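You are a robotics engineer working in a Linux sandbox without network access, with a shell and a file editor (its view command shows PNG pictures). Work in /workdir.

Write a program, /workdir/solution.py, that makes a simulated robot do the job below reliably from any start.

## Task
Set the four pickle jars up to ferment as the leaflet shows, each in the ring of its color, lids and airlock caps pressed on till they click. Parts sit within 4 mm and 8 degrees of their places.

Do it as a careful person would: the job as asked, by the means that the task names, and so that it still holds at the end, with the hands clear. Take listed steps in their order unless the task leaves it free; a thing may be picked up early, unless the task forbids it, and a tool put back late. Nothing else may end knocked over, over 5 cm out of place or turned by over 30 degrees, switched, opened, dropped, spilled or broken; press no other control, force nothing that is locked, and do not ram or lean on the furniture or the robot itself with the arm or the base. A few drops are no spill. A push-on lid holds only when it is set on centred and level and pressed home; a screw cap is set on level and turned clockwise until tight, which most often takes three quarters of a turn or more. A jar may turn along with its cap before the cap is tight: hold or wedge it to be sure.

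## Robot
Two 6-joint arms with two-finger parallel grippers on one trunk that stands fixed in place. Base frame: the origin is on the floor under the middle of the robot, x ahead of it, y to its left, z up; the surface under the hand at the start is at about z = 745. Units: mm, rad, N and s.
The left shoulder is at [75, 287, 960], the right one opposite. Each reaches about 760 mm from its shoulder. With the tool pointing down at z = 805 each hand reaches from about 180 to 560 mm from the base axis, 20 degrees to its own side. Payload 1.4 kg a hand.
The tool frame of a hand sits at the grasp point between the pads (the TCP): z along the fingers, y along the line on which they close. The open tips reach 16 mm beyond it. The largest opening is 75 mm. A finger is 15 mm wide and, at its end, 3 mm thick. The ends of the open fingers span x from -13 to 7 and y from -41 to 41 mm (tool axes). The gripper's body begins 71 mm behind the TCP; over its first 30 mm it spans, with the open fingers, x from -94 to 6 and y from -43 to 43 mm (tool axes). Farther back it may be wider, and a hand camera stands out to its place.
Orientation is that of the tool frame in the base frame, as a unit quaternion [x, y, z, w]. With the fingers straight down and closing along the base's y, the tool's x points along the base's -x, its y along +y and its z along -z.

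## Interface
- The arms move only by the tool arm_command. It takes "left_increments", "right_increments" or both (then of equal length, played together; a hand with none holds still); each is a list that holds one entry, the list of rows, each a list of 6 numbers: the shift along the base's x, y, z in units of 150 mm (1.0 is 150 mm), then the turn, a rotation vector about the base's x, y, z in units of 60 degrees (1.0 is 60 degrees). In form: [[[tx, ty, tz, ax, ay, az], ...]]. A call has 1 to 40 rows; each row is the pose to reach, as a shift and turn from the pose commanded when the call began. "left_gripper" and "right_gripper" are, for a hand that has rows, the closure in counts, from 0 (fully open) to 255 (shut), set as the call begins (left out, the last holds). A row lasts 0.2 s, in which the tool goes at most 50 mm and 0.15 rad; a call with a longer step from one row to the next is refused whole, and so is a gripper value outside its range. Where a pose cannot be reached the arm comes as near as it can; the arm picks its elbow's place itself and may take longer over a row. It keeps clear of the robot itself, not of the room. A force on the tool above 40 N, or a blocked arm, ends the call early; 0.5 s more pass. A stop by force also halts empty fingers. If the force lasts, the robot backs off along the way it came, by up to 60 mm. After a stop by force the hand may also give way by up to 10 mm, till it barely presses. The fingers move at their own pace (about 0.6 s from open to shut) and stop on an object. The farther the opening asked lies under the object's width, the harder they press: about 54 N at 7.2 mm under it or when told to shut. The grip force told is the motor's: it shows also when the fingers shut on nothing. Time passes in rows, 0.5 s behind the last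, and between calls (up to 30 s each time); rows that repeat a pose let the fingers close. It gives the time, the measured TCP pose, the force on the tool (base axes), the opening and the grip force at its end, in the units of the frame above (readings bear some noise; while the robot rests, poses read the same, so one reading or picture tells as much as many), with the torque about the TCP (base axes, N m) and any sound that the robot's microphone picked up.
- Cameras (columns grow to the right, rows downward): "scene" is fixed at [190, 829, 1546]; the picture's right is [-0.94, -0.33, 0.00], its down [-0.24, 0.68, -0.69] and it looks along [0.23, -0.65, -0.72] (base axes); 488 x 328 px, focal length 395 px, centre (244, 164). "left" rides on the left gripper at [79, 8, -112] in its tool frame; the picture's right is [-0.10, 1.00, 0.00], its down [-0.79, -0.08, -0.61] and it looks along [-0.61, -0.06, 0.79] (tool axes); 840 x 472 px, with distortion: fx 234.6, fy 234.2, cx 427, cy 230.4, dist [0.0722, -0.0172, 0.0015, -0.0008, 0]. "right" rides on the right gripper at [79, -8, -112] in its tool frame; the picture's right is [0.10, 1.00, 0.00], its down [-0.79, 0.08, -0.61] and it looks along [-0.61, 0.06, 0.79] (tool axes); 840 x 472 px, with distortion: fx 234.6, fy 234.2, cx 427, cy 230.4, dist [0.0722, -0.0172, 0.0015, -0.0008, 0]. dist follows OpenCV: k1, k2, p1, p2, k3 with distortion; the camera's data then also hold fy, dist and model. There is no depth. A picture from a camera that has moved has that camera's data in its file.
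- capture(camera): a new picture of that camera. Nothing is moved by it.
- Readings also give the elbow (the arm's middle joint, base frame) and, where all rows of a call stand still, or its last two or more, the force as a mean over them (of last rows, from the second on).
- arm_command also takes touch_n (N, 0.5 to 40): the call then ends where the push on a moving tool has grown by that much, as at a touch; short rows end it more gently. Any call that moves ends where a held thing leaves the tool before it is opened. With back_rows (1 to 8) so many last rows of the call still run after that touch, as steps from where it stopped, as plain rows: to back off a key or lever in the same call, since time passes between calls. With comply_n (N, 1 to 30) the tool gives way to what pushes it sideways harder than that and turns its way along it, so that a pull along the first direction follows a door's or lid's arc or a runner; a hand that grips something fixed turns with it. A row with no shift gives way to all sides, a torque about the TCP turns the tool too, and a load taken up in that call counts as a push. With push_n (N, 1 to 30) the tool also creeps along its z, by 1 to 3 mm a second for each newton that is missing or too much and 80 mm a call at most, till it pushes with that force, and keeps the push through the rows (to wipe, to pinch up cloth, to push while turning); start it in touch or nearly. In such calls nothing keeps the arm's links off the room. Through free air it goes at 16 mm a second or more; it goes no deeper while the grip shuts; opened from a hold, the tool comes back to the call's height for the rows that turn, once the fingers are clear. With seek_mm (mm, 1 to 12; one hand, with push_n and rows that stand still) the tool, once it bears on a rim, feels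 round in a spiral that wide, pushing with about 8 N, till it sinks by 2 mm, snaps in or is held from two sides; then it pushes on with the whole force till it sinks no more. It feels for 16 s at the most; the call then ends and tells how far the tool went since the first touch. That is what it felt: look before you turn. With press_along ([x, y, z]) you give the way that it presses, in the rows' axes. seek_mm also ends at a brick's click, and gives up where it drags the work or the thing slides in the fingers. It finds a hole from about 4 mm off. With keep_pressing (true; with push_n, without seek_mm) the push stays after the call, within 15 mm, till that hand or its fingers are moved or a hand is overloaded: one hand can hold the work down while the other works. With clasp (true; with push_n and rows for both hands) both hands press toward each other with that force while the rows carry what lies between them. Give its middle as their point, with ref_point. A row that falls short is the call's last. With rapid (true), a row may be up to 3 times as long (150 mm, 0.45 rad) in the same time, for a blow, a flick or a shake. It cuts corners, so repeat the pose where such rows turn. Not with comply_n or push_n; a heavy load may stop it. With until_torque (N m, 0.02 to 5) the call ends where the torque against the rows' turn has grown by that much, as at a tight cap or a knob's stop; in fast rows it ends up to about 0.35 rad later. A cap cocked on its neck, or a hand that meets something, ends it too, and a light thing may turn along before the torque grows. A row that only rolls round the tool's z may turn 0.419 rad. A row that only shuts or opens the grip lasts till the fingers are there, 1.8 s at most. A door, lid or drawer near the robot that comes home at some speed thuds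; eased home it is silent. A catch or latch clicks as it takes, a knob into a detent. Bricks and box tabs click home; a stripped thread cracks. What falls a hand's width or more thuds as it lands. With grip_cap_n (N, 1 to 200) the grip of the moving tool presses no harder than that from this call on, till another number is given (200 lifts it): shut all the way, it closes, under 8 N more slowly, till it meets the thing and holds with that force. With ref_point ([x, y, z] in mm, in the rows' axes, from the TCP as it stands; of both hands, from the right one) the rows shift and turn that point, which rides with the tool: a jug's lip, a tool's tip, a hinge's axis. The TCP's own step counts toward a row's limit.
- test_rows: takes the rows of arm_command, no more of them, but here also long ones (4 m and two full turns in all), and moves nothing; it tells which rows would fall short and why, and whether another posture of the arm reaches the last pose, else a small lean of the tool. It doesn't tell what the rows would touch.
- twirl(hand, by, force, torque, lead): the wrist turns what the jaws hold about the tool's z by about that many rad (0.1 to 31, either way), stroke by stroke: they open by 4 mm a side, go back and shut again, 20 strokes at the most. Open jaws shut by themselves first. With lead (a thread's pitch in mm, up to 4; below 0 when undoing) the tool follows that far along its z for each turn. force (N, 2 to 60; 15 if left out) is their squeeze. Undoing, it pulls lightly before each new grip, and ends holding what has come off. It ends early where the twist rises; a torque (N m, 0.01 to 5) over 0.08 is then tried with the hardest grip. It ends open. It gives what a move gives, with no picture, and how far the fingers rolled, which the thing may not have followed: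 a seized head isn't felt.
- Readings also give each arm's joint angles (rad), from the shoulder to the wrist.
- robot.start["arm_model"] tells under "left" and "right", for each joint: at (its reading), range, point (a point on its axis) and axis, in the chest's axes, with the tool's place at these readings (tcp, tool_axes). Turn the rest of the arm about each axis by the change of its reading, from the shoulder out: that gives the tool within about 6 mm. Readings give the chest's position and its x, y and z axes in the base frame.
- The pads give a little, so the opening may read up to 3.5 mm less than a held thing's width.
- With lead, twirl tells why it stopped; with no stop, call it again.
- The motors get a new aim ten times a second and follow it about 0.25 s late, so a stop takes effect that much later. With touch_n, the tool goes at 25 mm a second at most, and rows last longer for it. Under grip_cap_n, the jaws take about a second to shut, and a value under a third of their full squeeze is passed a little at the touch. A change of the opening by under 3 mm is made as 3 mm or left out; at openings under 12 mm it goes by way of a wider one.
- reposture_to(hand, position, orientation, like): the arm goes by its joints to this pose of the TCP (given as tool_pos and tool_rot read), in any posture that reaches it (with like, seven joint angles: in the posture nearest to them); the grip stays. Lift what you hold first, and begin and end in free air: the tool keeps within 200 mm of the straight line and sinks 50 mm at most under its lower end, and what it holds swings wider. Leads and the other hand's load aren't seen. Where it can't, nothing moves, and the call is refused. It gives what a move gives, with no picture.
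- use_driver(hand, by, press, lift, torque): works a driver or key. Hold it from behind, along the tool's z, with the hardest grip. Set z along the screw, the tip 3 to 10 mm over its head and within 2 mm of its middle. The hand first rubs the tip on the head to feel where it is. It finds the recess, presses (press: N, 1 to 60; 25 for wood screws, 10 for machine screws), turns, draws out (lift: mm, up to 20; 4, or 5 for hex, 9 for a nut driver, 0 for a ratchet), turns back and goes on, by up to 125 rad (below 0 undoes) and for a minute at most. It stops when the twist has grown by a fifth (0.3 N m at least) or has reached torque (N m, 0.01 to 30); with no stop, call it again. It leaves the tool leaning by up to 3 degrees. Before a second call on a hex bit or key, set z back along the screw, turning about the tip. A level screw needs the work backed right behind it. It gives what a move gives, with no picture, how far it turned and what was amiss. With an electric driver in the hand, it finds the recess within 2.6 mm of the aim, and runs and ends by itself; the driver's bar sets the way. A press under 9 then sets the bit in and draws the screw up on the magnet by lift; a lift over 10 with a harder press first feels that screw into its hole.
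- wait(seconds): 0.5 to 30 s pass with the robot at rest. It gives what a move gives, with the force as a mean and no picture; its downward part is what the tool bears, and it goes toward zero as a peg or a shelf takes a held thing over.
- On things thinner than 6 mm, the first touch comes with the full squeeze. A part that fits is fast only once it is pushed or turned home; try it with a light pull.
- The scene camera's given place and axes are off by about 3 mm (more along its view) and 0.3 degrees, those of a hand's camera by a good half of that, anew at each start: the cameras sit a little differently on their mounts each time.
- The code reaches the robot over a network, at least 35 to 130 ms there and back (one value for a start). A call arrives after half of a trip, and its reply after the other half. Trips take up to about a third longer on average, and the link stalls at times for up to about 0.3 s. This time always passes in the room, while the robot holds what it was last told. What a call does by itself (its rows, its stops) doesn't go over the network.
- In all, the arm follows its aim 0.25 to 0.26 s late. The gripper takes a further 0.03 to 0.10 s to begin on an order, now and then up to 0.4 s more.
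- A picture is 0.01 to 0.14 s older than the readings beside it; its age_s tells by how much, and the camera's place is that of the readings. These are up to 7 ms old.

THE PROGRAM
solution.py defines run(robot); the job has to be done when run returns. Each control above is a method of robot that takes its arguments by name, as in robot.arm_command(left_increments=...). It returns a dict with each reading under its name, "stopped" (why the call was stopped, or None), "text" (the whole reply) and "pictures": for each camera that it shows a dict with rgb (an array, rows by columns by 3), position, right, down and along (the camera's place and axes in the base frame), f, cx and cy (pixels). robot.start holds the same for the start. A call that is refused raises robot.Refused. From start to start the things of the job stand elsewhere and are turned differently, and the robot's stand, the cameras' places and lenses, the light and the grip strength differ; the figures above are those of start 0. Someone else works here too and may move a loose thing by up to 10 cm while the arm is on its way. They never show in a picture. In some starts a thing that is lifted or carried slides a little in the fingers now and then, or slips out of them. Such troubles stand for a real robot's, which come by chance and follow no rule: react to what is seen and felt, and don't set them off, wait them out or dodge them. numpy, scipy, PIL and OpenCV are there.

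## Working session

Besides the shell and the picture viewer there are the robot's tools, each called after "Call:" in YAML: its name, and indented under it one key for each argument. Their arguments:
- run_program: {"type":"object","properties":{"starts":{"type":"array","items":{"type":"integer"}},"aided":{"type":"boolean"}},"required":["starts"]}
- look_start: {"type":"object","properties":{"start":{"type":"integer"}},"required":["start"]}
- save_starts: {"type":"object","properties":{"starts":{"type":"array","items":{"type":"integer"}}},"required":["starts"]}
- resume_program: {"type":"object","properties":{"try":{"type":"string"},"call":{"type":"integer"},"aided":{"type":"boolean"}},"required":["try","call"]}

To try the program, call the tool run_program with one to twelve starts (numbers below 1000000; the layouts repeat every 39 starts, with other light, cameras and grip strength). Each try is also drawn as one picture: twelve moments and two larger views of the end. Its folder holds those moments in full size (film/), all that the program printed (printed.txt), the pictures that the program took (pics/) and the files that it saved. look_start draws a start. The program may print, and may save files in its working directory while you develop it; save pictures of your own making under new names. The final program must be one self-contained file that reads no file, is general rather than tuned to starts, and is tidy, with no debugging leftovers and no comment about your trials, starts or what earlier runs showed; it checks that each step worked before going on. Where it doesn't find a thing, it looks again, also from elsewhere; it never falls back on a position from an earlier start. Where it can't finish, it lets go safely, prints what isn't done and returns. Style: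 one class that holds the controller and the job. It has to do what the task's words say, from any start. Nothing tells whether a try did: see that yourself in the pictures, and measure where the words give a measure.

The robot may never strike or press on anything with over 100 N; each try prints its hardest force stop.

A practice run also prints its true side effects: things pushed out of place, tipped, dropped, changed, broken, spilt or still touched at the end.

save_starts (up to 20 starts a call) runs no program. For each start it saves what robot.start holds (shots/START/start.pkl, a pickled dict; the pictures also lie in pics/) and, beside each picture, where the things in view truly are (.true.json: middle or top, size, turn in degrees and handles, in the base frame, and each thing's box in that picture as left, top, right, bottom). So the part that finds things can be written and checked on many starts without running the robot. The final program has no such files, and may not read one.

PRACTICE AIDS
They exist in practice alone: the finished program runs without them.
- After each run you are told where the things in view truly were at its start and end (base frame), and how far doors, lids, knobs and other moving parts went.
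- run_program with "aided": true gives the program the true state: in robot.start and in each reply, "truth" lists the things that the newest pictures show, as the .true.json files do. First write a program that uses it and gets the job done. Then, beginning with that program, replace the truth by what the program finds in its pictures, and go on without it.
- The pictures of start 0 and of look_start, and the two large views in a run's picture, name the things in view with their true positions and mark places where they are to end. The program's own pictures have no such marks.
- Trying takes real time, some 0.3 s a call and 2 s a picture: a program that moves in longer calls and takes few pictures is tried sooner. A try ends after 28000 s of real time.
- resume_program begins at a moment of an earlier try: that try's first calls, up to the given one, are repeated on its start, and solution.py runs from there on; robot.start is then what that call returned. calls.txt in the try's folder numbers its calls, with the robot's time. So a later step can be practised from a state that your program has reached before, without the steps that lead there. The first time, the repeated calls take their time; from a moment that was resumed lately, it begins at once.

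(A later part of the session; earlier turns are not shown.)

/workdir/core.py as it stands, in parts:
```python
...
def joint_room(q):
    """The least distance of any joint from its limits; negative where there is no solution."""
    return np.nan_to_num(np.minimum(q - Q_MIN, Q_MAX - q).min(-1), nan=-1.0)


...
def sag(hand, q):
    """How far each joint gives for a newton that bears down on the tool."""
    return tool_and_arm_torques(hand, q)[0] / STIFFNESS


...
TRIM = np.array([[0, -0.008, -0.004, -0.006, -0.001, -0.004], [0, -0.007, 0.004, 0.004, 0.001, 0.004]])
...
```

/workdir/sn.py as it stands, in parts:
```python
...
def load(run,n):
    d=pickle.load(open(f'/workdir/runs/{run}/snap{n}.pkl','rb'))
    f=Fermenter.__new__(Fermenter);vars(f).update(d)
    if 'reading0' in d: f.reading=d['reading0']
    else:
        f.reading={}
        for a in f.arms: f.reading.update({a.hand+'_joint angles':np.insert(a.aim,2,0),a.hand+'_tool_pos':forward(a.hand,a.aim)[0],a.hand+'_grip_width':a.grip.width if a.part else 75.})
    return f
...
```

View /workdir/v/a.png

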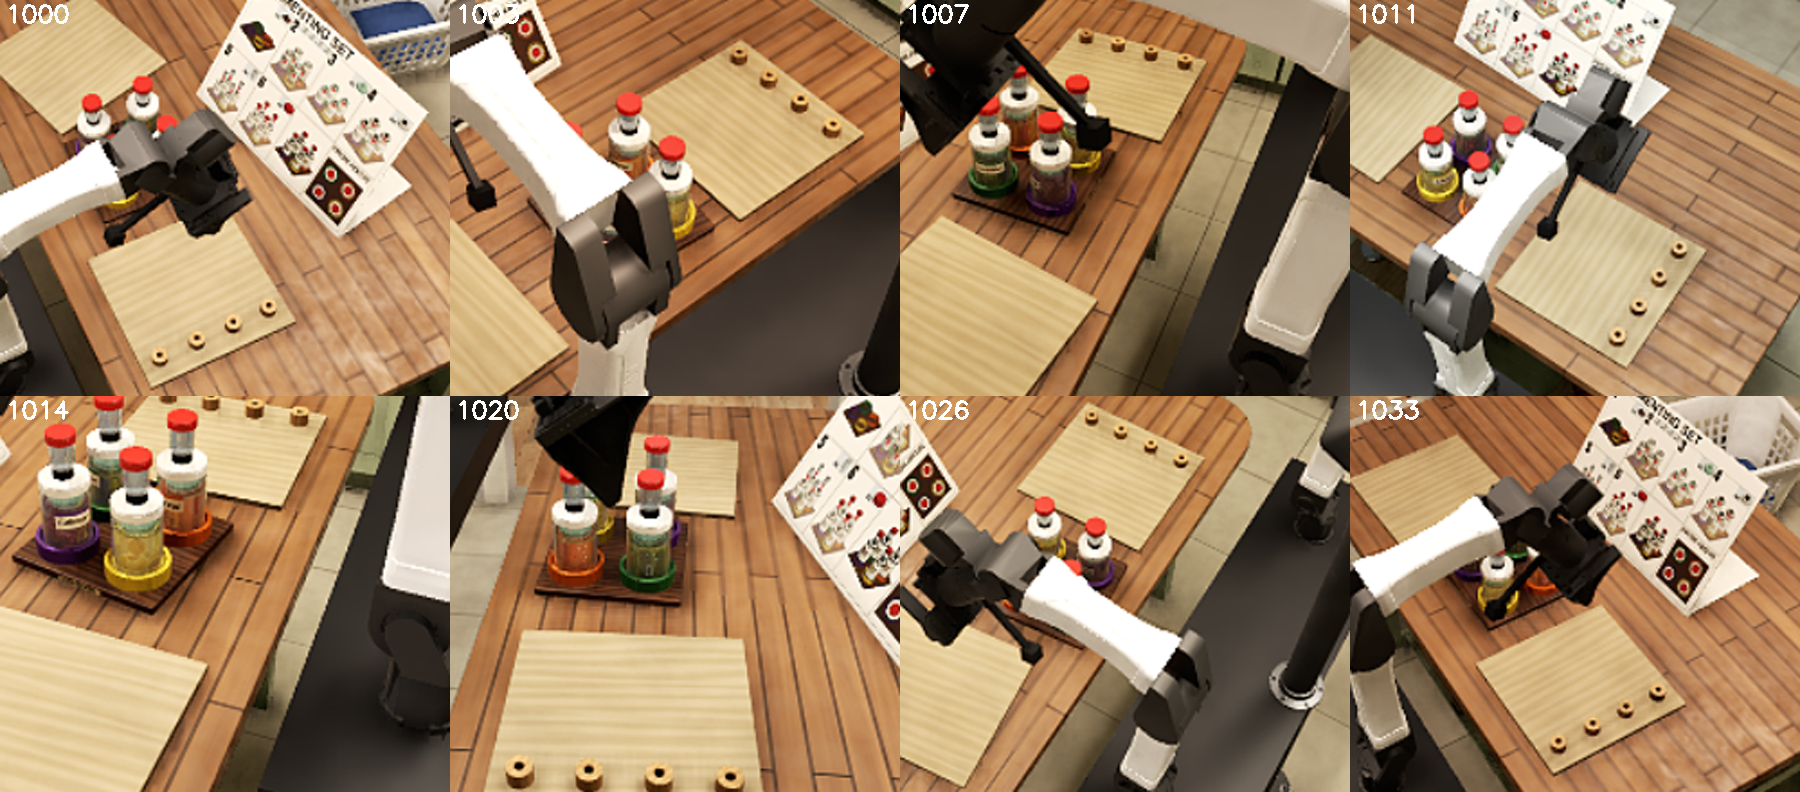

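Call:
run_program:
  starts: [1011,1033,1046,1054,1063,1072]
  aided: true

```text
start 1011: the program ran to its end; ended at 1212 s after 756 calls; force stops 0; side effects: none; picture: runs/037_start1011/film.png
truly, at the start (base frame, mm): fermenting caddy middle [482.0, 2.0, 762.0], turned -180.0 degrees; cucumber pickle jar middle [593.0, 242.0, 804.0], turned -62.0 degrees; pickling weight middle [514.0, 285.0, 768.0], turned -90.0 degrees; airlock middle [627.0, -405.0, 760.0], turned -116.0 degrees; carrot pickle jar middle [510.0, 402.0, 804.0], turned -179.0 degrees; pickling weight middle [433.0, 205.0, 768.0], turned -96.0 degrees; airlock middle [439.0, -326.0, 770.0], turned -147.0 degrees; cabbage pickle jar middle [616.0, 407.0, 804.0], turned 161.0 degrees; pickling weight middle [424.0, 376.0, 768.0], turned -90.0 degrees; airlock middle [342.0, -407.0, 785.0], turned 122.0 degrees; lemon pickle jar middle [621.0, 151.0, 804.0], turned 0.0 degrees; pickling weight middle [363.0, 310.0, 765.0], turned 118.0 degrees; airlock middle [481.0, -445.0, 775.0], turned -17.0 degrees; fermenting lid middle [555.0, -199.0, 768.0], turned -89.0 degrees; airlock cap middle [333.0, -204.0, 761.0], turned -156.0 degrees; fermenting lid middle [584.0, -285.0, 768.0], turned -112.0 degrees
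truly, at the end (base frame, mm): fermenting caddy middle [482.0, 2.0, 762.0], turned -180.0 degrees; cucumber pickle jar middle [533.0, -47.0, 809.0], turned -92.0 degrees; pickling weight middle [534.0, 51.0, 839.0], turned -120.0 degrees; airlock middle [433.0, -49.0, 886.0], turned 10.0 degrees; carrot pickle jar middle [433.0, -49.0, 809.0], turned 121.0 degrees; pickling weight middle [434.0, -49.0, 839.0], turned -116.0 degrees; airlock middle [432.0, 53.0, 886.0], turned 120.0 degrees; cabbage pickle jar middle [533.0, 52.0, 809.0], turned 102.0 degrees; pickling weight middle [532.0, -47.0, 839.0], turned -142.0 degrees; airlock middle [533.0, -47.0, 886.0], turned 152.0 degrees; lemon pickle jar middle [432.0, 53.0, 809.0], turned -25.0 degrees; pickling weight middle [432.0, 52.0, 839.0], turned 82.0 degrees; airlock middle [533.0, 52.0, 886.0], turned 24.0 degrees; fermenting lid middle [533.0, 52.0, 861.0], turned -59.0 degrees; airlock cap middle [533.0, 52.0, 913.0], turned -116.0 degrees; fermenting lid middle [432.0, 53.0, 861.0], turned -74.0 degrees
END [5, 5, 5, 5] calls 756 t 1212 cpu 113

start 1033: the program ran to its end; ended at 1375 s after 1164 calls; force stops 0; side effects: none; picture: runs/037_start1033/film.png
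truly, at the start (base frame, mm): fermenting caddy middle [490.0, 50.0, 762.0], turned -90.0 degrees; cucumber pickle jar middle [570.0, 351.0, 804.0], turned -78.0 degrees; pickling weight middle [478.0, 328.0, 768.0], turned 136.0 degrees; airlock middle [631.0, -461.0, 760.0], turned 25.0 degrees; carrot pickle jar middle [453.0, 465.0, 804.0], turned -67.0 degrees; pickling weight middle [432.0, 201.0, 765.0], turned -30.0 degrees; airlock middle [482.0, -358.0, 785.0], turned -109.0 degrees; cabbage pickle jar middle [586.0, 476.0, 804.0], turned -115.0 degrees; pickling weight middle [352.0, 415.0, 768.0], turned -94.0 degrees; airlock middle [344.0, -267.0, 785.0], turned 11.0 degrees; lemon pickle jar middle [622.0, 255.0, 804.0], turned -167.0 degrees; pickling weight middle [360.0, 332.0, 768.0], turned -41.0 degrees; airlock middle [325.0, -321.0, 775.0], turned -156.0 degrees; fermenting lid middle [623.0, -123.0, 764.0], turned 146.0 degrees; airlock cap middle [331.0, -137.0, 761.0], turned -177.0 degrees; fermenting lid middle [560.0, -240.0, 768.0], turned -90.0 degrees
truly, at the end (base frame, mm): fermenting caddy middle [490.0, 50.0, 762.0], turned -90.0 degrees; cucumber pickle jar middle [540.0, 99.0, 809.0], turned -108.0 degrees; pickling weight middle [539.0, 0.0, 839.0], turned 104.0 degrees; airlock middle [440.0, 0.0, 886.0], turned -153.0 degrees; carrot pickle jar middle [540.0, -1.0, 809.0], turned -116.0 degrees; pickling weight middle [439.0, 99.0, 839.0], turned 16.0 degrees; airlock middle [440.0, 99.0, 886.0], turned -68.0 degrees; cabbage pickle jar middle [440.0, 100.0, 809.0], turned -164.0 degrees; pickling weight middle [541.0, 98.0, 839.0], turned -133.0 degrees; airlock middle [540.0, 99.0, 886.0], turned 51.0 degrees;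 lemon pickle jar middle [440.0, 0.0, 809.0], turned 163.0 degrees; pickling weight middle [439.0, 0.0, 839.0], turned -81.0 degrees; airlock middle [540.0, 0.0, 886.0], turned -86.0 degrees; fermenting lid middle [440.0, 0.0, 861.0], turned 165.0 degrees; airlock cap middle [540.0, 99.0, 913.0], turned -137.0 degrees; fermenting lid middle [440.0, 100.0, 861.0], turned -51.0 degrees
Setback: the airlock does not show where it was
Setback: the right arm has no free way
END [5, 5, 5, 5] calls 1164 t 1375 cpu 128

start 1046: the program ran to its end; ended at 1539 s after 934 calls; force stops 0; side effects: none; picture: runs/037_start1046/film.png
truly, at the start (base frame, mm): fermenting caddy middle [485.0, 8.0, 762.0], turned -88.0 degrees; cucumber pickle jar middle [564.0, 299.0, 804.0], turned -86.0 degrees; pickling weight middle [405.0, 290.0, 768.0], turned -83.0 degrees; airlock middle [486.0, -440.0, 775.0], turned 26.0 degrees; carrot pickle jar middle [500.0, 433.0, 804.0], turned -171.0 degrees; pickling weight middle [318.0, 178.0, 764.0], turned 91.0 degrees; airlock middle [395.0, -401.0, 770.0], turned 31.0 degrees; cabbage pickle jar middle [588.0, 384.0, 804.0], turned -180.0 degrees; pickling weight middle [347.0, 422.0, 768.0], turned 84.0 degrees; airlock middle [413.0, -454.0, 775.0], turned 87.0 degrees; lemon pickle jar middle [483.0, 111.0, 792.0], turned -42.0 degrees; pickling weight middle [328.0, 330.0, 768.0], turned 116.0 degrees; airlock middle [546.0, -445.0, 775.0], turned 69.0 degrees; fermenting lid middle [581.0, -187.0, 768.0], turned -80.0 degrees; airlock cap middle [327.0, -151.0, 756.0], turned -94.0 degrees; fermenting lid middle [560.0, -290.0, 768.0], turned -90.0 degrees
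truly, at the end (base frame, mm): fermenting caddy middle [485.0, 9.0, 762.0], turned -88.0 degrees; cucumber pickle jar middle [535.0, 60.0, 809.0], turned -156.0 degrees; pickling weight middle [438.0, -42.0, 839.0], turned -122.0 degrees; airlock middle [535.0, 60.0, 886.0], turned 85.0 degrees; carrot pickle jar middle [538.0, -39.0, 809.0], turned 139.0 degrees; pickling weight middle [536.0, -40.0, 839.0], turned 39.0 degrees; airlock middle [438.0, -43.0, 886.0], turned 77.0 degrees; cabbage pickle jar middle [434.0, 56.0, 809.0], turned 140.0 degrees; pickling weight middle [536.0, 59.0, 839.0], turned 34.0 degrees; airlock middle [434.0, 56.0, 886.0], turned 177.0 degrees; lemon pickle jar middle [438.0, -42.0, 809.0], turned -17.0 degrees; pickling weight middle [434.0, 56.0, 839.0], turned 85.0 degrees; airlock middle [537.0, -39.0, 886.0], turned 119.0 degrees; fermenting lid middle [434.0, 56.0, 861.0], turned -51.0 degrees; airlock cap middle [535.0, 60.0, 913.0], turned -30.0 degrees; fermenting lid middle [535.0, 60.0, 861.0], turned -51.0 degrees
Setback: the jar does not show where it was
Setback: the jar does not go into its place
END [5, 5, 5, 5] calls 934 t 1539 cpu 135

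start 1054: the program ran to its end; ended at 1203 s after 734 calls; force stops 0; side effects: none; picture: runs/037_start1054/film.png
truly, at the start (base frame, mm): fermenting caddy middle [418.0, -28.0, 762.0], turned -90.0 degrees; cucumber pickle jar middle [518.0, 270.0, 804.0], turned -74.0 degrees; pickling weight middle [444.0, 226.0, 768.0], turned -164.0 degrees; airlock middle [383.0, -403.0, 785.0], turned -61.0 degrees; carrot pickle jar middle [410.0, 386.0, 804.0], turned 58.0 degrees; pickling weight middle [358.0, 124.0, 768.0], turned -52.0 degrees; airlock middle [579.0, -377.0, 775.0], turned -140.0 degrees; cabbage pickle jar middle [534.0, 375.0, 804.0], turned 40.0 degrees; pickling weight middle [282.0, 208.0, 764.0], turned 80.0 degrees; airlock middle [404.0, -469.0, 785.0], turned -1.0 degrees; lemon pickle jar middle [438.0, 138.0, 804.0], turned -153.0 degrees; pickling weight middle [363.0, 256.0, 768.0], turned -107.0 degrees; airlock middle [337.0, -489.0, 775.0], turned 67.0 degrees; fermenting lid middle [548.0, -233.0, 768.0], turned -13.0 degrees; airlock cap middle [298.0, -260.0, 761.0], turned 75.0 degrees; fermenting lid middle [510.0, -340.0, 768.0], turned -90.0 degrees
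truly, at the end (base frame, mm): fermenting caddy middle [418.0, -28.0, 762.0], turned -90.0 degrees; cucumber pickle jar middle [468.0, 21.0, 809.0], turned -84.0 degrees; pickling weight middle [367.0, -79.0, 839.0], turned 155.0 degrees; airlock middle [367.0, -78.0, 886.0], turned 18.0 degrees; carrot pickle jar middle [467.0, -78.0, 809.0], turned -1.0 degrees; pickling weight middle [468.0, -78.0, 839.0], turned -82.0 degrees; airlock middle [367.0, 22.0, 886.0], turned -89.0 degrees; cabbage pickle jar middle [367.0, 22.0, 809.0], turned -30.0 degrees; pickling weight middle [366.0, 21.0, 839.0], turned 46.0 degrees; airlock middle [467.0, -78.0, 886.0], turned 49.0 degrees; lemon pickle jar middle [367.0, -78.0, 809.0], turned 177.0 degrees; pickling weight middle [469.0, 20.0, 839.0], turned -138.0 degrees; airlock middle [468.0, 21.0, 886.0], turned 137.0 degrees; fermenting lid middle [467.0, -78.0, 861.0], turned 6.0 degrees; airlock cap middle [367.0, 22.0, 913.0], turned 45.0 degrees; fermenting lid middle [468.0, 21.0, 861.0], turned -50.0 degrees
END [5, 5, 5, 5] calls 734 t 1203 cpu 113

start 1063: the program ran to its end; ended at 1146 s after 751 calls; force stops 0; side effects: none; picture: runs/037_start1063/film.png
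truly, at the start (base frame, mm): fermenting caddy middle [397.0, 66.0, 762.0], turned -90.0 degrees; cucumber pickle jar middle [518.0, 364.0, 804.0], turned -75.0 degrees; pickling weight middle [429.0, 356.0, 768.0], turned -85.0 degrees; airlock middle [292.0, -290.0, 785.0], turned -2.0 degrees; carrot pickle jar middle [389.0, 470.0, 804.0], turned 27.0 degrees; pickling weight middle [348.0, 231.0, 768.0], turned -152.0 degrees; airlock middle [434.0, -373.0, 785.0], turned 34.0 degrees; cabbage pickle jar middle [579.0, 463.0, 800.0], turned -154.0 degrees; pickling weight middle [291.0, 420.0, 768.0], turned 134.0 degrees; airlock middle [269.0, -355.0, 775.0], turned 11.0 degrees; lemon pickle jar middle [482.0, 273.0, 804.0], turned 172.0 degrees; pickling weight middle [329.0, 301.0, 768.0], turned 65.0 degrees; airlock middle [338.0, -391.0, 775.0], turned 77.0 degrees; fermenting lid middle [506.0, -118.0, 768.0], turned -37.0 degrees; airlock cap middle [282.0, -132.0, 761.0], turned -48.0 degrees; fermenting lid middle [553.0, -205.0, 768.0], turned 176.0 degrees
truly, at the end (base frame, mm): fermenting caddy middle [398.0, 66.0, 762.0], turned -90.0 degrees; cucumber pickle jar middle [448.0, 116.0, 809.0], turned -103.0 degrees; pickling weight middle [447.0, 16.0, 839.0], turned -126.0 degrees; airlock middle [447.0, 16.0, 886.0], turned -13.0 degrees; carrot pickle jar middle [447.0, 16.0, 809.0], turned -44.0 degrees; pickling weight middle [348.0, 114.0, 839.0], turned -172.0 degrees; airlock middle [348.0, 116.0, 886.0], turned 84.0 degrees; cabbage pickle jar middle [348.0, 116.0, 809.0], turned 163.0 degrees; pickling weight middle [347.0, 17.0, 839.0], turned 65.0 degrees; airlock middle [348.0, 17.0, 886.0], turned 121.0 degrees; lemon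 pickle jar middle [348.0, 16.0, 809.0], turned 132.0 degrees; pickling weight middle [446.0, 115.0, 839.0], turned 38.0 degrees; airlock middle [448.0, 116.0, 886.0], turned 156.0 degrees; fermenting lid middle [447.0, 16.0, 861.0], turned -19.0 degrees; airlock cap middle [448.0, 116.0, 913.0], turned -28.0 degrees; fermenting lid middle [348.0, 116.0, 861.0], turned -149.0 degrees
END [5, 5, 5, 5] calls 751 t 1146 cpu 106

start 1072: the program ran to its end; ended at 1369 s after 1110 calls; force stops 0; side effects: none; picture: runs/037_start1072/film.png
truly, at the start (base frame, mm): fermenting caddy middle [490.0, 50.0, 762.0], turned -90.0 degrees; cucumber pickle jar middle [570.0, 351.0, 804.0], turned -78.0 degrees; pickling weight middle [478.0, 328.0, 768.0], turned 136.0 degrees; airlock middle [631.0, -461.0, 760.0], turned 25.0 degrees; carrot pickle jar middle [453.0, 465.0, 804.0], turned -67.0 degrees; pickling weight middle [432.0, 201.0, 765.0], turned -30.0 degrees; airlock middle [482.0, -358.0, 785.0], turned -109.0 degrees; cabbage pickle jar middle [586.0, 476.0, 804.0], turned -115.0 degrees; pickling weight middle [352.0, 415.0, 768.0], turned -94.0 degrees; airlock middle [344.0, -267.0, 785.0], turned 11.0 degrees; lemon pickle jar middle [622.0, 255.0, 804.0], turned -167.0 degrees; pickling weight middle [360.0, 332.0, 768.0], turned -41.0 degrees; airlock middle [325.0, -321.0, 775.0], turned -156.0 degrees; fermenting lid middle [623.0, -123.0, 764.0], turned 146.0 degrees; airlock cap middle [331.0, -137.0, 761.0], turned -177.0 degrees; fermenting lid middle [560.0, -240.0, 768.0], turned -90.0 degrees
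truly, at the end (base frame, mm): fermenting caddy middle [490.0, 50.0, 762.0], turned -90.0 degrees; cucumber pickle jar middle [541.0, 99.0, 809.0], turned -107.0 degrees; pickling weight middle [540.0, -1.0, 839.0], turned 106.0 degrees; airlock middle [440.0, 0.0, 886.0], turned -154.0 degrees; carrot pickle jar middle [540.0, 0.0, 809.0], turned -125.0 degrees; pickling weight middle [438.0, 98.0, 839.0], turned 20.0 degrees; airlock middle [541.0, 0.0, 886.0], turned -88.0 degrees; cabbage pickle jar middle [440.0, 99.0, 809.0], turned -165.0 degrees; pickling weight middle [540.0, 99.0, 839.0], turned -133.0 degrees; airlock middle [541.0, 99.0, 886.0], turned 50.0 degrees; lemon pickle jar middle [440.0, 0.0, 809.0], turned 163.0 degrees; pickling weight middle [440.0, -2.0, 839.0], turned -81.0 degrees; airlock middle [439.0, 99.0, 886.0], turned -65.0 degrees; fermenting lid middle [440.0, 0.0, 861.0], turned 165.0 degrees; airlock cap middle [541.0, 99.0, 913.0], turned -157.0 degrees; fermenting lid middle [440.0, 99.0, 861.0], turned -52.0 degrees
Setback: the right arm has no free way
END [5, 5, 5, 5] calls 1110 t 1369 cpu 115
```

```bash
cd /workdir; for k in 1033 1072; do echo == $k; grep -n -B4 -A1 "REFUSED" runs/037_start$k/log.txt | cut -c1-700 | head -40; done; grep -c REFUSED runs/037_*/log.txt; grep -h "in a row" runs/037_*/log.txt
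```

```text
== 1033
251-    down miss [0.9 0.3 1. ] F [ 1.1 -1.5  3.9] trim [ 2.2 -7.7  0.5 -2.6  6.   3.2] [ 1  1  1 -1  1  1]
252-    lift 661 [0. 0. 0.] 0.0deg [53] 53 1
253-    width 28.5 grip [-13.4  -1.   -0. ]
254-661 DELIVER airlock yellow right lean -45 drop 0 gap 14.0
255:    REFUSED 664 right rows 54 from [-0.106, 0.963, 1.06, 0.571, 2.227, 0.842] to [1.009, 0.722, 1.209, 1.156, 2.346, -1.661] other [-0.009, -0.029, 1.435, 1.116, 1.585, 0.001] right hand would fall short: row 32, 33, 34, 35, 36, 37, 38, 39, 40 (row 32: joint 4 at its end (1 is at the shoulder); short by 10.0 mm and 4.835 rad; another posture of the arm reaches the last pose)
256:    REFUSED 665 right rows 54 from [-0.106, 0.963, 1.06, 0.571, 2.227, 0.842] to [1.009, 0.704, 1.214, 1.156, 2.344, -1.661] other [-0.009, -0.029, 1.435, 1.116, 1.585, 0.001] right hand would fall short: row 32, 33, 34, 35, 36, 37, 38, 39, 40 (row 32: joint 4 at its end (1 is at the shoulder); short by 9.0 mm and 4.939 rad; another posture of the arm reaches the last pose)
257:    REFUSED 666 right rows 54 from [-0.106, 0.963, 1.06, 0.571, 2.227, 0.842] to [1.009, 0.742, 1.207, 1.156, 2.35, -1.661] other [-0.009, -0.029, 1.435, 1.116, 1.585, 0.001] right hand would fall short: row 32, 33, 34, 35, 36, 37, 38, 39, 40 (row 32: joint 4 at its end (1 is at the shoulder); short by 11.0 mm and 4.608 rad; another posture of the arm reaches the last pose)
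258:    REFUSED 703 right rows 54 from [-0.106, 0.963, 1.06, 0.571, 2.227, 0.842] to [1.009, 0.683, 1.237, 1.124, 2.344, -1.661] other [-0.009, -0.029, 1.435, 1.116, 1.585, 0.001] right hand would fall short: row 33, 34, 35, 36, 37, 38, 39, 40 (row 33: joint 4 at its end (1 is at the shoulder); short by 14.0 mm and 5.219 rad; another posture of the arm reaches the last pose)
259:    REFUSED 743 right rows 65 from [-0.106, 0.963, 1.06, 0.571, 2.227, 0.842] to [1.009, 0.746, 1.207, 1.156, 2.353, -1.661] other [-0.009, -0.029, 1.435, 1.116, 1.585, 0.001] right hand would fall short: row 33, 34, 35, 36, 37, 38, 39, 40 (row 33: joint 4 at its end (1 is at the shoulder); short by 9.0 mm and 4.224 rad; another posture of the arm reaches the last pose)
260:    REFUSED 783 right rows 74 from [-0.106, 0.963, 1.06, 0.571, 2.227, 0.842] to [1.0, 0.746, 1.222, 1.124, 2.338, -1.648] other [-0.009, -0.029, 1.435, 1.116, 1.585, 0.001] right hand would fall short: row 29 (row 29: joint 4 at its end (1 is at the shoulder); short by 12.0 mm and 5.253 rad; another posture of the arm reaches the last pose)
261-    refusals in a row 152
262:    REFUSED 818 right rows 54 from [-0.106, 0.963, 1.06, 0.571, 2.227, 0.842] to [1.009, 0.723, 1.209, 1.156, 2.346, -1.661] other [-0.909, -0.054, 1.449, 1.1, 1.57, 0.002] right hand would fall short: row 32, 33, 34, 35, 36, 37, 38, 39, 40 (row 32: joint 4 at its end (1 is at the shoulder); short by 10.0 mm and 4.835 rad; another posture of the arm reaches the last pose)
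263:    REFUSED 819 right rows 54 from [-0.106, 0.963, 1.06, 0.571, 2.227, 0.842] to [1.009, 0.704, 1.215, 1.156, 2.344, -1.661] other [-0.909, -0.054, 1.449, 1.1, 1.57, 0.002] right hand would fall short: row 32, 33, 34, 35, 36, 37, 38, 39, 40 (row 32: joint 4 at its end (1 is at the shoulder); short by 9.0 mm and 4.939 rad; another posture of the arm reaches the last pose)
264:    REFUSED 820 right rows 54 from [-0.106, 0.963, 1.06, 0.571, 2.227, 0.842] to [1.009, 0.742, 1.207, 1.156, 2.35, -1.661] other [-0.909, -0.054, 1.449, 1.1, 1.57, 0.002] right hand would fall short: row 32, 33, 34, 35, 36, 37, 38, 39, 40 (row 32: joint 4 at its end (1 is at the shoulder); short by 11.0 mm and 4.608 rad; another posture of the arm reaches the last pose)
265:    REFUSED 857 right rows 54 from [-0.106, 0.963, 1.06, 0.571, 2.227, 0.842] to [1.009, 0.689, 1.237, 1.126, 2.345, -1.661] other [-0.909, -0.054, 1.449, 1.1, 1.57, 0.002] right hand would fall short: row 33, 34, 35, 36, 37, 38, 39, 40 (row 33: joint 4 at its end (1 is at the shoulder); short by 16.0 mm and 5.131 rad; another posture of the arm reaches the last pose)
266:    REFUSED 897 right rows 71 from [-0.106, 0.963, 1.06, 0.571, 2.227, 0.842] to [1.0, 0.746, 1.222, 1.124, 2.338, -1.648] other [-0.909, -0.054, 1.449, 1.1, 1.57, 0.002] right hand would fall short: row 31, 32, 33, 34, 35, 36, 37, 38, 39, 40 (row 31: joint 4 at its end (1 is at the shoulder); short by 16.0 mm and 5.253 rad; another posture of the arm reaches the last pose)
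267:    REFUSED 937 right rows 82 from [-0.106, 0.963, 1.06, 0.571, 2.227, 0.842] to [1.0, 0.746, 1.222, 1.124, 2.338, -1.648] other [-0.909, -0.054, 1.449, 1.1, 1.57, 0.002] right hand would fall short: row 31 (row 31: joint 4 at its end (1 is at the shoulder); short by 20.0 mm and 4.73 rad; another posture of the arm reaches the last pose)
268-!! Setback: the right arm has no free way
== 1072
237-    down miss [0.4 0.  0.5] F [ 0.8 -1.5  3.4] trim [ 1.8 -3.6 -3.3 -0.8  9.2  5.1] [ 1  1  1 -1  1  1]
238-    lift 596 [0. 0. 0.] 0.0deg [61] 61 1
239-    width 28.6 grip [-13.1  -0.5  -0.2]
240-596 DELIVER airlock yellow right lean -45 drop 0 gap 14.0
241:    REFUSED 599 right rows 55 from [-0.104, 0.991, 0.996, 0.642, 2.233, 0.88] to [1.008, 0.724, 1.206, 1.151, 2.347, -1.665] other [-0.009, -0.029, 1.435, 1.116, 1.585, -0.0] right hand would fall short: row 32, 33, 34, 35, 36, 37, 38, 39, 40 (row 32: joint 4 at its end (1 is at the shoulder); short by 9.0 mm and 4.992 rad; another posture of the arm reaches the last pose)
242:    REFUSED 600 right rows 55 from [-0.104, 0.991, 0.996, 0.642, 2.233, 0.88] to [1.008, 0.706, 1.213, 1.151, 2.345, -1.665] other [-0.009, -0.029, 1.435, 1.116, 1.585, -0.0] right hand would fall short: row 32, 33, 34, 35, 36, 37, 38, 39, 40 (row 32: joint 4 at its end (1 is at the shoulder); short by 9.0 mm and 5.044 rad; another posture of the arm reaches the last pose)
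243:    REFUSED 601 right rows 55 from [-0.104, 0.991, 0.996, 0.642, 2.233, 0.88] to [1.008, 0.746, 1.203, 1.151, 2.351, -1.665] other [-0.009, -0.029, 1.435, 1.116, 1.585, -0.0] right hand would fall short: row 31, 32, 33, 34, 35, 36, 37, 38, 39, 40 (row 31: joint 4 at its end (1 is at the shoulder); short by 22.0 mm and 4.503 rad; another posture of the arm reaches the last pose)
244:    REFUSED 638 right rows 55 from [-0.104, 0.991, 0.996, 0.642, 2.233, 0.88] to [1.008, 0.687, 1.233, 1.119, 2.345, -1.665] other [-0.009, -0.029, 1.435, 1.116, 1.585, -0.0] right hand would fall short: row 32 (row 32: joint 4 at its end (1 is at the shoulder); short by 9.0 mm and 5.306 rad; another posture of the arm reaches the last pose)
245:    REFUSED 678 right rows 64 from [-0.104, 0.991, 0.996, 0.642, 2.233, 0.88] to [1.008, 0.75, 1.225, 1.151, 2.354, -1.665] other [-0.009, -0.029, 1.435, 1.116, 1.585, -0.0] right hand would fall short: row 32, 33, 34, 35, 36, 37, 38, 39, 40 (row 32: joint 4 at its end (1 is at the shoulder); short by 6.0 mm and 4.503 rad; another posture of the arm reaches the last pose)
246:    REFUSED 718 right rows 64 from [-0.104, 0.991, 0.996, 0.642, 2.233, 0.88] to [0.999, 0.751, 1.218, 1.119, 2.339, -1.652] other [-0.009, -0.029, 1.435, 1.116, 1.585, -0.0] right hand would fall short: row 32, 33, 34, 35, 36, 37, 38, 39, 40 (row 32: joint 4 at its end (1 is at the shoulder); short by 10.0 mm and 4.852 rad; another posture of the arm reaches the last pose)
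247-    refusals in a row 149
248:    REFUSED 750 right rows 55 from [-0.104, 0.991, 0.996, 0.642, 2.233, 0.88] to [1.008, 0.725, 1.206, 1.151, 2.347, -1.665] other [-0.909, -0.053, 1.448, 1.1, 1.568, 0.001] right hand would fall short: row 32, 33, 34, 35, 36, 37, 38, 39, 40 (row 32: joint 4 at its end (1 is at the shoulder); short by 9.0 mm and 4.992 rad; another posture of the arm reaches the last pose)
249:    REFUSED 751 right rows 55 from [-0.104, 0.991, 0.996, 0.642, 2.233, 0.88] to [1.008, 0.707, 1.213, 1.151, 2.345, -1.665] other [-0.909, -0.053, 1.448, 1.1, 1.568, 0.001] right hand would fall short: row 32, 33, 34, 35, 36, 37, 38, 39, 40 (row 32: joint 4 at its end (1 is at the shoulder); short by 8.0 mm and 5.044 rad; another posture of the arm reaches the last pose)
250:    REFUSED 752 right rows 55 from [-0.104, 0.991, 0.996, 0.642, 2.233, 0.88] to [1.008, 0.746, 1.203, 1.151, 2.351, -1.665] other [-0.909, -0.053, 1.448, 1.1, 1.568, 0.001] right hand would fall short: row 31, 32, 33, 34, 35, 36, 37, 38, 39, 40 (row 31: joint 4 at its end (1 is at the shoulder); short by 22.0 mm and 4.503 rad; another posture of the arm reaches the last pose)
251:    REFUSED 789 right rows 55 from [-0.104, 0.991, 0.996, 0.642, 2.233, 0.88] to [1.008, 0.691, 1.233, 1.12, 2.346, -1.665] other [-0.909, -0.053, 1.448, 1.1, 1.568, 0.001] right hand would fall short: row 32, 33, 34, 35, 36, 37, 38, 39, 40 (row 32: joint 4 at its end (1 is at the shoulder); short by 9.0 mm and 5.288 rad; another posture of the arm reaches the last pose)
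252:    REFUSED 829 right rows 71 from [-0.104, 0.991, 0.996, 0.642, 2.233, 0.88] to [0.999, 0.751, 1.218, 1.119, 2.339, -1.652] other [-0.909, -0.053, 1.448, 1.1, 1.568, 0.001] right hand would fall short: row 31, 32, 33, 34, 35, 36, 37, 38, 39, 40 (row 31: joint 4 at its end (1 is at the shoulder); short by 17.0 mm and 5.341 rad; another posture of the arm reaches the last pose)
253:    REFUSED 869 right rows 75 from [-0.104, 0.991, 0.996, 0.642, 2.233, 0.88] to [0.999, 0.751, 1.218, 1.119, 2.339, -1.652] other [-0.909, -0.053, 1.448, 1.1, 1.568, 0.001] right hand would fall short: row 30 (row 30: joint 4 at its end (1 is at the shoulder); short by 16.0 mm and 5.55 rad; another posture of the arm reaches the last pose)
254-!! Setback: the right arm has no free way
runs/037_start1011/log.txt:0
runs/037_start1033/log.txt:12
runs/037_start1046/log.txt:0
runs/037_start1054/log.txt:0
runs/037_start1063/log.txt:0
runs/037_start1072/log.txt:12
    refusals in a row 152
    refusals in a row 150
    refusals in a row 149
    refusals in a row 148
```

```bash
cd /workdir && sed -n 1,75p runs/037_start1046/log.txt | cut -c1-260
```

```text
0 SURVEY 
WORLD 74 n 20 caddy [484.1   0.5 744.6] [0, 0, 0, 0] l(440,-158,767;18|80/81) l(426,-297,768;0|80/81) l(555,-299,768;1|77/77) l(577,-196,768;0|75/77) c(335,-287,761;0|96/80) c(313,-382,757;21|98/78) c(324,-157,756;17|98/78) c(320,-237,759;27|97/76) w(330,325,7
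74 FETCH jar left [503.9 426.1 803.8] tilt 1 lean 37 w60 h60 gap 14.0 t=96 cpu=47
    sight 78 [ 0.1 -0.5  0.1] 0.9deg [66] hv [-0.9  1.6 -0.5]
    sight 80 [-0.1  0.   0.1] 0.1deg [64] hv [-0.7 -0.7 -0.3]
    down miss [ 0.4 -0.8 -0.2] F [0.4 1.  3.7] trim [ 2.8 -6.5  2.4 -7.9  2.6 -0.1] [ 1  1  1 -1  1  1]
    lift 85 [0. 0. 0.] 0.0deg [66] 66 1
    width 59.3 grip [-0.7  1.6 -0.3]
85 DELIVER jar orange left lean 37 drop 0 gap 14.0
    load 91 [-0.2 -1.1 -0.7] 0.8deg goal [-0.6 -0.3  0. ] off [-7.3  1.1 40.4] tilt 2.6 (61, 61, 70) ERR [-0.9 -1.3  0.8] hv [-0.7 -0.7 -0.3]
    load 94 [-0.5  0.   0.1] 0.2deg goal [0.1 0.1 0.1] off [-3.6  2.4 22.8] tilt 1.1 (67, 64, 70) ERR [-1.8 -1.   0.3] hv [-2.2  1.8 -5.2]
    load 97 [ 0.4 -0.1  0.1] 0.1deg goal [ 0.1  0.3 -0. ] off [-0.8  1.1 27.8] tilt 0.2 (65, 64, 71) ERR [-1.5 -0.8  0.3] hv [-0.9  1.4 -0.3]
    load 100 [0.  0.4 0.1] 0.3deg goal [-0.   0.2  0. ] off [-0.1  0.1 27.8] tilt 0.1 (63, 62, 71) ERR [-1.  -0.7  0.3] hv [-0.2 -0.1 -0.2]
      push0 z+15.6 F [ 3.  -1.3  4.7] xy [ 0.2 -0.6] tilt 0.1
      push0 z+0.8 F [0.3 1.1 4.1] xy [-0.3 -0.4] tilt 0.0
      push4 z+0.6 F [-5.9  4.7  2.9] xy [-0.2 -0.4] tilt 0.0
    pressed True
    sits 109 True [61] [ 0.3 -0.2  0.2] 0.1deg
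109 FETCH jar left [566.1 290.8 804.2] tilt 1 lean 21 w60 h60 gap 14.0 t=185 cpu=50
    sight 113 [-0.8 -0.8  0.1] 0.7deg [55] hv [ 2.6 -0.4 -4. ]
    sight 115 [-0.1 -0.2  0.1] 0.2deg [57] hv [ 3.4 -1.   6. ]
    sight 117 [-0.2 -0.1  0.1] 0.2deg [59] hv [ 0.5 -0.2  0.6]
    down miss [ 0.4 -0.6  1.5] F [1.1 0.5 3.3] trim [ 0.8 -6.8 -3.  -1.6 -0.9 -1.9] [ 1  1  1 -1  1  1]
    lift 123 [0. 0. 0.] 0.0deg [65] 65 1
    width 58.8 grip [-0.1  0.1 -1.7]
123 DELIVER jar green left lean 21 drop 0 gap 14.0
    load 129 [ 0.3 -0.9 -0.3] 1.6deg goal [-0.2  0.3  0. ] off [-3.9  0.6 41.7] tilt 2.6 (62, 56, 69) ERR [-0.2 -0.3  1.1] hv [ 0.5 -0.2  0.6]
    load 132 [ 0.1 -1.3 -1.1] 0.1deg goal [-0.1 -0.4  0.1] off [-0.5  1.5 25.1] tilt 0.4 (62, 55, 69) ERR [ 0.6 -1.7 -0.4] hv [-0.4  2.  -1.6]
    load 135 [0.  0.3 0.4] 0.6deg goal [-0.4  0.1 -0.2] off [-1.9  1.  27.6] tilt 0.5 (62, 56, 69) ERR [ 0.2 -1.6  0.1] hv [-2.  1. -1.]
    load 138 [ 0.2 -0.6  0.2] 0.2deg goal [ 0.4 -0.   0. ] off [-0.3 -0.3 26.9] tilt 0.3 (64, 56, 69) ERR [ 0.6 -2.4  0.4] hv [-0.1  0.  -1.3]
      push0 z+13.8 F [-0.1  0.8  0.7] xy [ 0.1 -1.5] tilt 0.1
      push0 z+0.4 F [ 3.4 -1.3  4.1] xy [ 0.8 -2. ] tilt 0.1
      push4 z+0.4 F [ 5.4 -3.6  4.7] xy [ 0.8 -2.1] tilt 0.1
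    pressed True
    sits 147 True [55] [ 1.2 -0.5  0.4] 1.4deg
147 FETCH jar right [483.  102.3 792. ] tilt 64 lean -45 w60 h53 gap 3.5 t=252 cpu=54
    sight 153 [0. 0. 0.] 0.0deg [49] hv [-3.3 -3.1 -8.2]
!! Setback: the jar does not show where it was
153 SURVEY 
    sits 229 True [62] [ 0.5 -0.5  0.8] 0.4deg
    sits 229 True [69] [ 0.3 -0.   0.7] 1.0deg
WORLD 229 n 20 caddy [484.1   0.6 744.6] [1, 1, 0, 0] l(440,-158,767;18|81/81) l(426,-297,768;1|81/80) l(555,-299,768;1|79/77) l(578,-196,768;1|72/78) c(335,-287,761;0|95/82) c(313,-382,757;20|98/78) c(324,-157,757;18|97/79) c(320,-237,759;27|97/77) w(330,325,
229 FETCH jar right [477.8 104.7 793.1] tilt 62 lean -45 w60 h53 gap 7.8 t=364 cpu=67
    sight 233 [ 0.8 -1.5  0.5] 0.8deg [53] hv [-0.4  0.7 -0.1]
    sight 235 [ 0.  -0.2  0.4] 0.2deg [56] hv [1.9 1.5 3.8]
    sight 237 [ 0.2 -0.2  0.3] 0.1deg [60] hv [-1.  -1.  -2.9]
    down miss [-1.9 -0.9 -3.6] F [-3.  -3.2  2. ] trim [  0.5 -12.8  -1.9  -8.   -1.    0.4] [-1  1  1 -1 -1 -1]
    lift 242 [0. 0. 0.] 0.0deg [62] 62 1
    width 58.6 grip [-2.6 -0.8 -1.7]
242 DELIVER jar yellow right lean -45 drop 0 gap 14.0
    load 248 [ 1.6 -0.5 -2.9] 1.3deg goal [1.5 0.5 0.1] off [-5.4 -1.8 37. ] tilt 2.4 (56, 63, 66) ERR [-1.4 -0.1 -0.6] hv [-1.  -1.  -2.9]
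    load 251 [-0.   0.   1.4] 0.3deg goal [-0.9  1.  -0.1] off [-0.9  1.7 26.8] tilt 1.1 (60, 58, 65) ERR [-1.  -0.1  0.3] hv [-1.   1.9 -2.7]
    load 254 [-0.6  0.2 -0.1] 0.1deg goal [-0.1 -0.1 -0.1] off [-1.1  1.7 26.7] tilt 1.2 (58, 59, 64) ERR [-0.4 -0.3  0.2] hv [-0.1  0.5 -1.3]
    load 257 [0.9 0.7 0.8] 0.1deg goal [ 0.1  0.7 -0.1] off [-2.   0.1 26.4] tilt 1.0 (57, 54, 64) ERR [-2.1 -1.1 -0.1] hv [-2.  -0.1 -2.4]
    load 260 [-0.3 -0.7 -0.6] 0.2deg goal [ 0.2 -0.2 -0.2] off [-0.9  2.6 27. ] tilt 0.8 (58, 59, 64) ERR [-0.3 -0.1  0.5] hv [-0.   2.4 -0.7]
    load 263 [-0.5 -0.1  0.6] 0.6deg goal [-0.4 -0.2 -0.1] off [-2.   1.2 26.8] tilt 0.7 (57, 55, 66) ERR [-1.3  0.1  1.3] hv [-1.2  1.  -1.9]
    load 266 [-0.6  0.6  0.5] 0.9deg goal [0.2 0.1 0.1] off [-2.   2.  26.8] tilt 1.6 (57, 55, 66) ERR [-1.6 -0.6  1.3] hv [ 0.1  1.  -1.7]
    load 269 [ 1.  -0.1 -1.8] 1.6deg goal [-0.1  0.1  0.3] off [ 1.6  1.6 23.2] tilt 1.2 (55, 56, 69) ERR [-0.8 -0.4 -0.3] hv [ 0.   0.9 -2.6]
    load 272 [-0.4  0.   1.3] 0.7deg goal [-0.4 -0.2 -0.1] off [-2.3 -0.1 26.9] tilt 0.7 (57, 57, 66) ERR [-0.5 -0.1  0.4] hv [-1.7 -0.3 -2.4]
    load 275 [ 0.2 -0.4 -0.6] 0.3deg goal [ 0.2 -0.  -0.1] off [-1.3  1.7 26.6] tilt 1.1 (59, 59, 65) ERR [-0.5 -0.   0.1] hv [-0.5  1.4 -0.9]
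    load 278 [ 0.2  0.4 -1.1] 0.7deg goal [0.1 0.2 0. ] off [-2.4  0.1 23.4] tilt 0.8 (57, 60, 67) ERR [-0.8 -0.5 -1.1] hv [-2.  -0.7 -3.5]
    load 281 [ 0.3 -0.4  0.9] 0.3deg goal [-0.   0.1 -0.1] off [-2.   1.1 26.7] tilt 1.0 (58, 61, 65) ERR [-1.  -0.1  0.2] hv [-1.4  1.3 -2.3]
    load 284 [-0.8 -0.1  0.2] 0.7deg goal [-0.   0.1 -0.1] off [-1.9  2.2 26. ] tilt 0.6 (57, 55, 66) ERR [-0.3 -0.9  0.5] hv [-0.7  2.2 -2.3]
    load 287 [ 0.5  0.  -0.6] 0.5deg goal [-0.2 -0.2 -0.1] off [-0.3  2.8 26.8] tilt 1.3 (57, 63, 67) ERR [-0.8 -0.4  0.3] hv [-0.7  1.4 -0.7]
!! Setback: the jar does not go into its place
288 SURVEY 
    sits 329 True [62] [ 0.1 -0.   0.7] 0.7deg
    sits 329 True [70] [ 0.6 -0.5  0.4] 1.2deg
WORLD 329 n 20 caddy [484.2   1.6 744.5] [1, 1, 0, 0] l(440,-158,767;18|81/81) l(426,-297,768;1|81/80) l(555,-299,768;1|79/77) l(578,-196,768;1|72/78) c(335,-287,761;0|95/82) c(313,-382,757;20|98/78) c(324,-157,756;18|97/79) c(320,-237,759;27|97/77) w(330,325,
329 DELIVER jar yellow right lean -45 drop 0 gap 14.0
    load 336 [-0.4 -0.  -0.1] 0.5deg goal [ 0.3  0.7 -0.1] off [-4.4 -0.3 40.8] tilt 1.3 (60, 61, 67) ERR [-1.2 -0.7 -0.7] hv [-0.4  0.2 -3.2]
    load 339 [ 0.4  0.4 -0. ] 0.3deg goal [-0.1 -0.   0. ] off [-1.5  0.9 26.6] tilt 1.0 (57, 63, 66) ERR [-0.6 -0.7  0.1] hv [-0.8  0.5 -1.3]
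    load 342 [-0.1 -0.2 -0.5] 0.0deg goal [-0.  -0.2  0.1] off [-1.2  1.6 26.8] tilt 0.7 (57, 63, 65) ERR [-0.6  0.1 -0.7] hv [-0.4  1.8 -0.7]
    load 345 [-0.2 -0.2 -0.2] 0.0deg goal [-0.2 -0.1  0.2] off [-0.9  1.6 27.2] tilt 0.7 (57, 62, 65) ERR [-0.4  0.1 -0.3] hv [-0.1  1.7 -0.5]
    load 348 [-0.1  0.9  1.5] 0.6deg goal [-0.   0.3 -0.2] off [-2.8  0.3 26.4] tilt 1.3 (57, 58, 67) ERR [-0.7 -0.3 -0.1] hv [-1.4 -0.3 -3.3]
```

```bash
cd /workdir && sed -n 75,100p runs/037_start1046/log.txt | cut -c1-220; cat sn.py; ls runs/037_start1046/*.pkl | grep snap | head -12; python3 - <<'E'
import sn,numpy as np
from core import *
np.set_printoptions(precision=3,suppress=True,linewidth=200)
import pickle
for n in (242,288):
    d=pickle.load(open(f'runs/037_start1046/snap{n}.pkl','rb'))
    a=d['arms'][1]
    print(n,'aim',a.aim,'sense',a.sense,'\n trim-TRIM',(a.trim-TRIM)*1000, 'q',d['reading0']['right_joint angles'])
    print(' sag*2',2*sag('right',a.aim)*1000, 'room',joint_room(a.aim))
E
```

```text
    load 348 [-0.1  0.9  1.5] 0.6deg goal [-0.   0.3 -0.2] off [-2.8  0.3 26.4] tilt 1.3 (57, 58, 67) ERR [-0.7 -0.3 -0.1] hv [-1.4 -0.3 -3.3]
    load 351 [-0.2 -0.2 -0.2] 0.8deg goal [ 0.2  0.1 -0. ] off [-2.8  0.9 26.2] tilt 1.7 (57, 58, 67) ERR [-1.5  0.1  0.7] hv [-0.8  1.  -1.6]
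    load 354 [ 0.4 -0.7 -0.3] 1.5deg goal [-0.1 -0.1  0.1] off [-0.1 -0.8 24.8] tilt 0.8 (53, 56, 67) ERR [-0.4 -0.3  0.3] hv [-0.8  0.9 -2.9]
      push0 z+15.9 F [-4.3 -7.8  0.7] xy [ 0.7 -0.4] tilt 1.7
      push0 z+0.9 F [-1.8 -6.8  1.3] xy [ 0.7 -1.9] tilt 2.4
      push4 z+0.7 F [-3.9 -8.8  1.9] xy [ 0.7 -1.9] tilt 2.4
    pressed True
    sits 363 True [66] [0.8 2.  1.9] 0.6deg
363 FETCH jar left [591.9 376.  803.9] tilt 1 lean 29 w60 h60 gap 14.0 t=600 cpu=80
    sight 367 [-1.6 -1.   0.2] 0.4deg [57] hv [ 2.4 -0.3  3. ]
    sight 369 [-0.  -0.   0.1] 0.1deg [62] hv [1.  0.3 2.2]
    down miss [ 0.1 -0.8 -0.1] F [0.  0.6 3.6] trim [ 2.9 -8.1  2.1 -8.4  1.4 -1.3] [ 1  1  1 -1  1  1]
    lift 374 [0. 0. 0.] 0.0deg [66] 66 1
    width 58.5 grip [ 0.4 -0.1 -0.3]
374 DELIVER jar purple left lean 29 drop 0 gap 14.0
    load 382 [ 2.  -1.  -1.1] 0.6deg goal [-0.5 -2.  -0. ] off [-3.7  1.5 40.8] tilt 0.8 (62, 60, 66) ERR [1.9 1.1 0.3] hv [1.  0.3 2.2]
    load 385 [-2. -0.  1.] 0.6deg goal [0.1 0.1 0. ] off [-5.6  2.2 26. ] tilt 0.9 (65, 57, 69) ERR [0.  0.6 0.5] hv [-2.9  1.7 -3. ]
    load 388 [ 0.2  0.  -0.2] 0.3deg goal [ 0.3 -0.1  0. ] off [-0.5  0.6 28.5] tilt 0.5 (66, 54, 69) ERR [-0.2  0.7  1. ] hv [-0.   0.6  0.8]
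      push0 z+13.0 F [1.6 1.2 0.6] xy [-0.8  0. ] tilt 0.6
      push0 z+1.4 F [0.4 0.8 4.6] xy [-0.8 -0.3] tilt 0.6
      push4 z+1.1 F [ 2.9 -0.9  5.5] xy [-0.9 -0.3] tilt 0.3
    pressed True
    sits 397 True [59] [ 1.9 -0.   0.3] 1.4deg
397 FETCH weight right [318.5 172.1 765.4] tilt 22 lean 29 w16 h32 gap 14.0 t=663 cpu=84
    sight 403 [-0.2 -0.3 -0. ] 0.5deg [69] hv [4.3 1.  2.5]
    sight 405 [ 0.1 -0.5 -0.1] 0.2deg [65] hv [0.8 0.  0.9]
# offline: controller from a snapshot (angles = aims unless the reading was saved)
from tl import *
import core
def load(run,n):
    d=pickle.load(open(f'/workdir/runs/{run}/snap{n}.pkl','rb'))
    f=Fermenter.__new__(Fermenter);vars(f).update(d)
    if 'reading0' in d: f.reading=d['reading0']
    else:
        f.reading={}
        for a in f.arms: f.reading.update({a.hand+'_joint angles':np.insert(a.aim,2,0),a.hand+'_tool_pos':forward(a.hand,a.aim)[0],a.hand+'_grip_width':a.grip.width if a.part else 75.})
    return f
def sight(run,name):
    d=pickle.load(open(f'/workdir/runs/{run}/{name}.pkl','rb'));V=[]
    for v in d['views']:
        v=Record(**v);v.smooth=cv2.imdecode(v.png,1);v.rgb=v.smooth;v.free=cv2.imdecode(v.free,0);V.append(v)
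    d['views']=V;return Record(**d)
def show(things,view,others=(),mm=45,S=300,at=None,raw=False):
    p=middle(things[0]) if at is None else at
    uv,d=project(view,p);w=mm*view.focal[0]/max(d,1);k=S/(2*w)
    M=np.array([[k,0,S/2-k*uv[0]],[0,k,S/2-k*uv[1]]])
    im=cv2.warpAffine(view.smooth[...,::-1].copy(),M,(S,S),flags=cv2.INTER_CUBIC)
    for t,col in zip([] if raw else things,[(0,255,0),(255,255,0),(255,0,255)]*9):
        m=edge_marks(t,view,1,cover(t,view,list(others)))
        if m is not None:
            for u in m.pixels@M[:,:2].T+M[:,2]: cv2.circle(im,(int(u[0]*8),int(u[1]*8)),9,col,-1,cv2.LINE_AA,3)
    return im
runs/037_start1046/snap0.pkl
runs/037_start1046/snap109.pkl
runs/037_start1046/snap123.pkl
runs/037_start1046/snap147.pkl
runs/037_start1046/snap153.pkl
runs/037_start1046/snap229.pkl
runs/037_start1046/snap242.pkl
runs/037_start1046/snap288.pkl
runs/037_start1046/snap329.pkl
runs/037_start1046/snap363.pkl
runs/037_start1046/snap374.pkl
runs/037_start1046/snap397.pklTraceback (most recent call last):
  File "<stdin>", line 6, in <module>
AttributeError: Can't get attribute 'Refused' on <module '__main__' from '<stdin>'>
```

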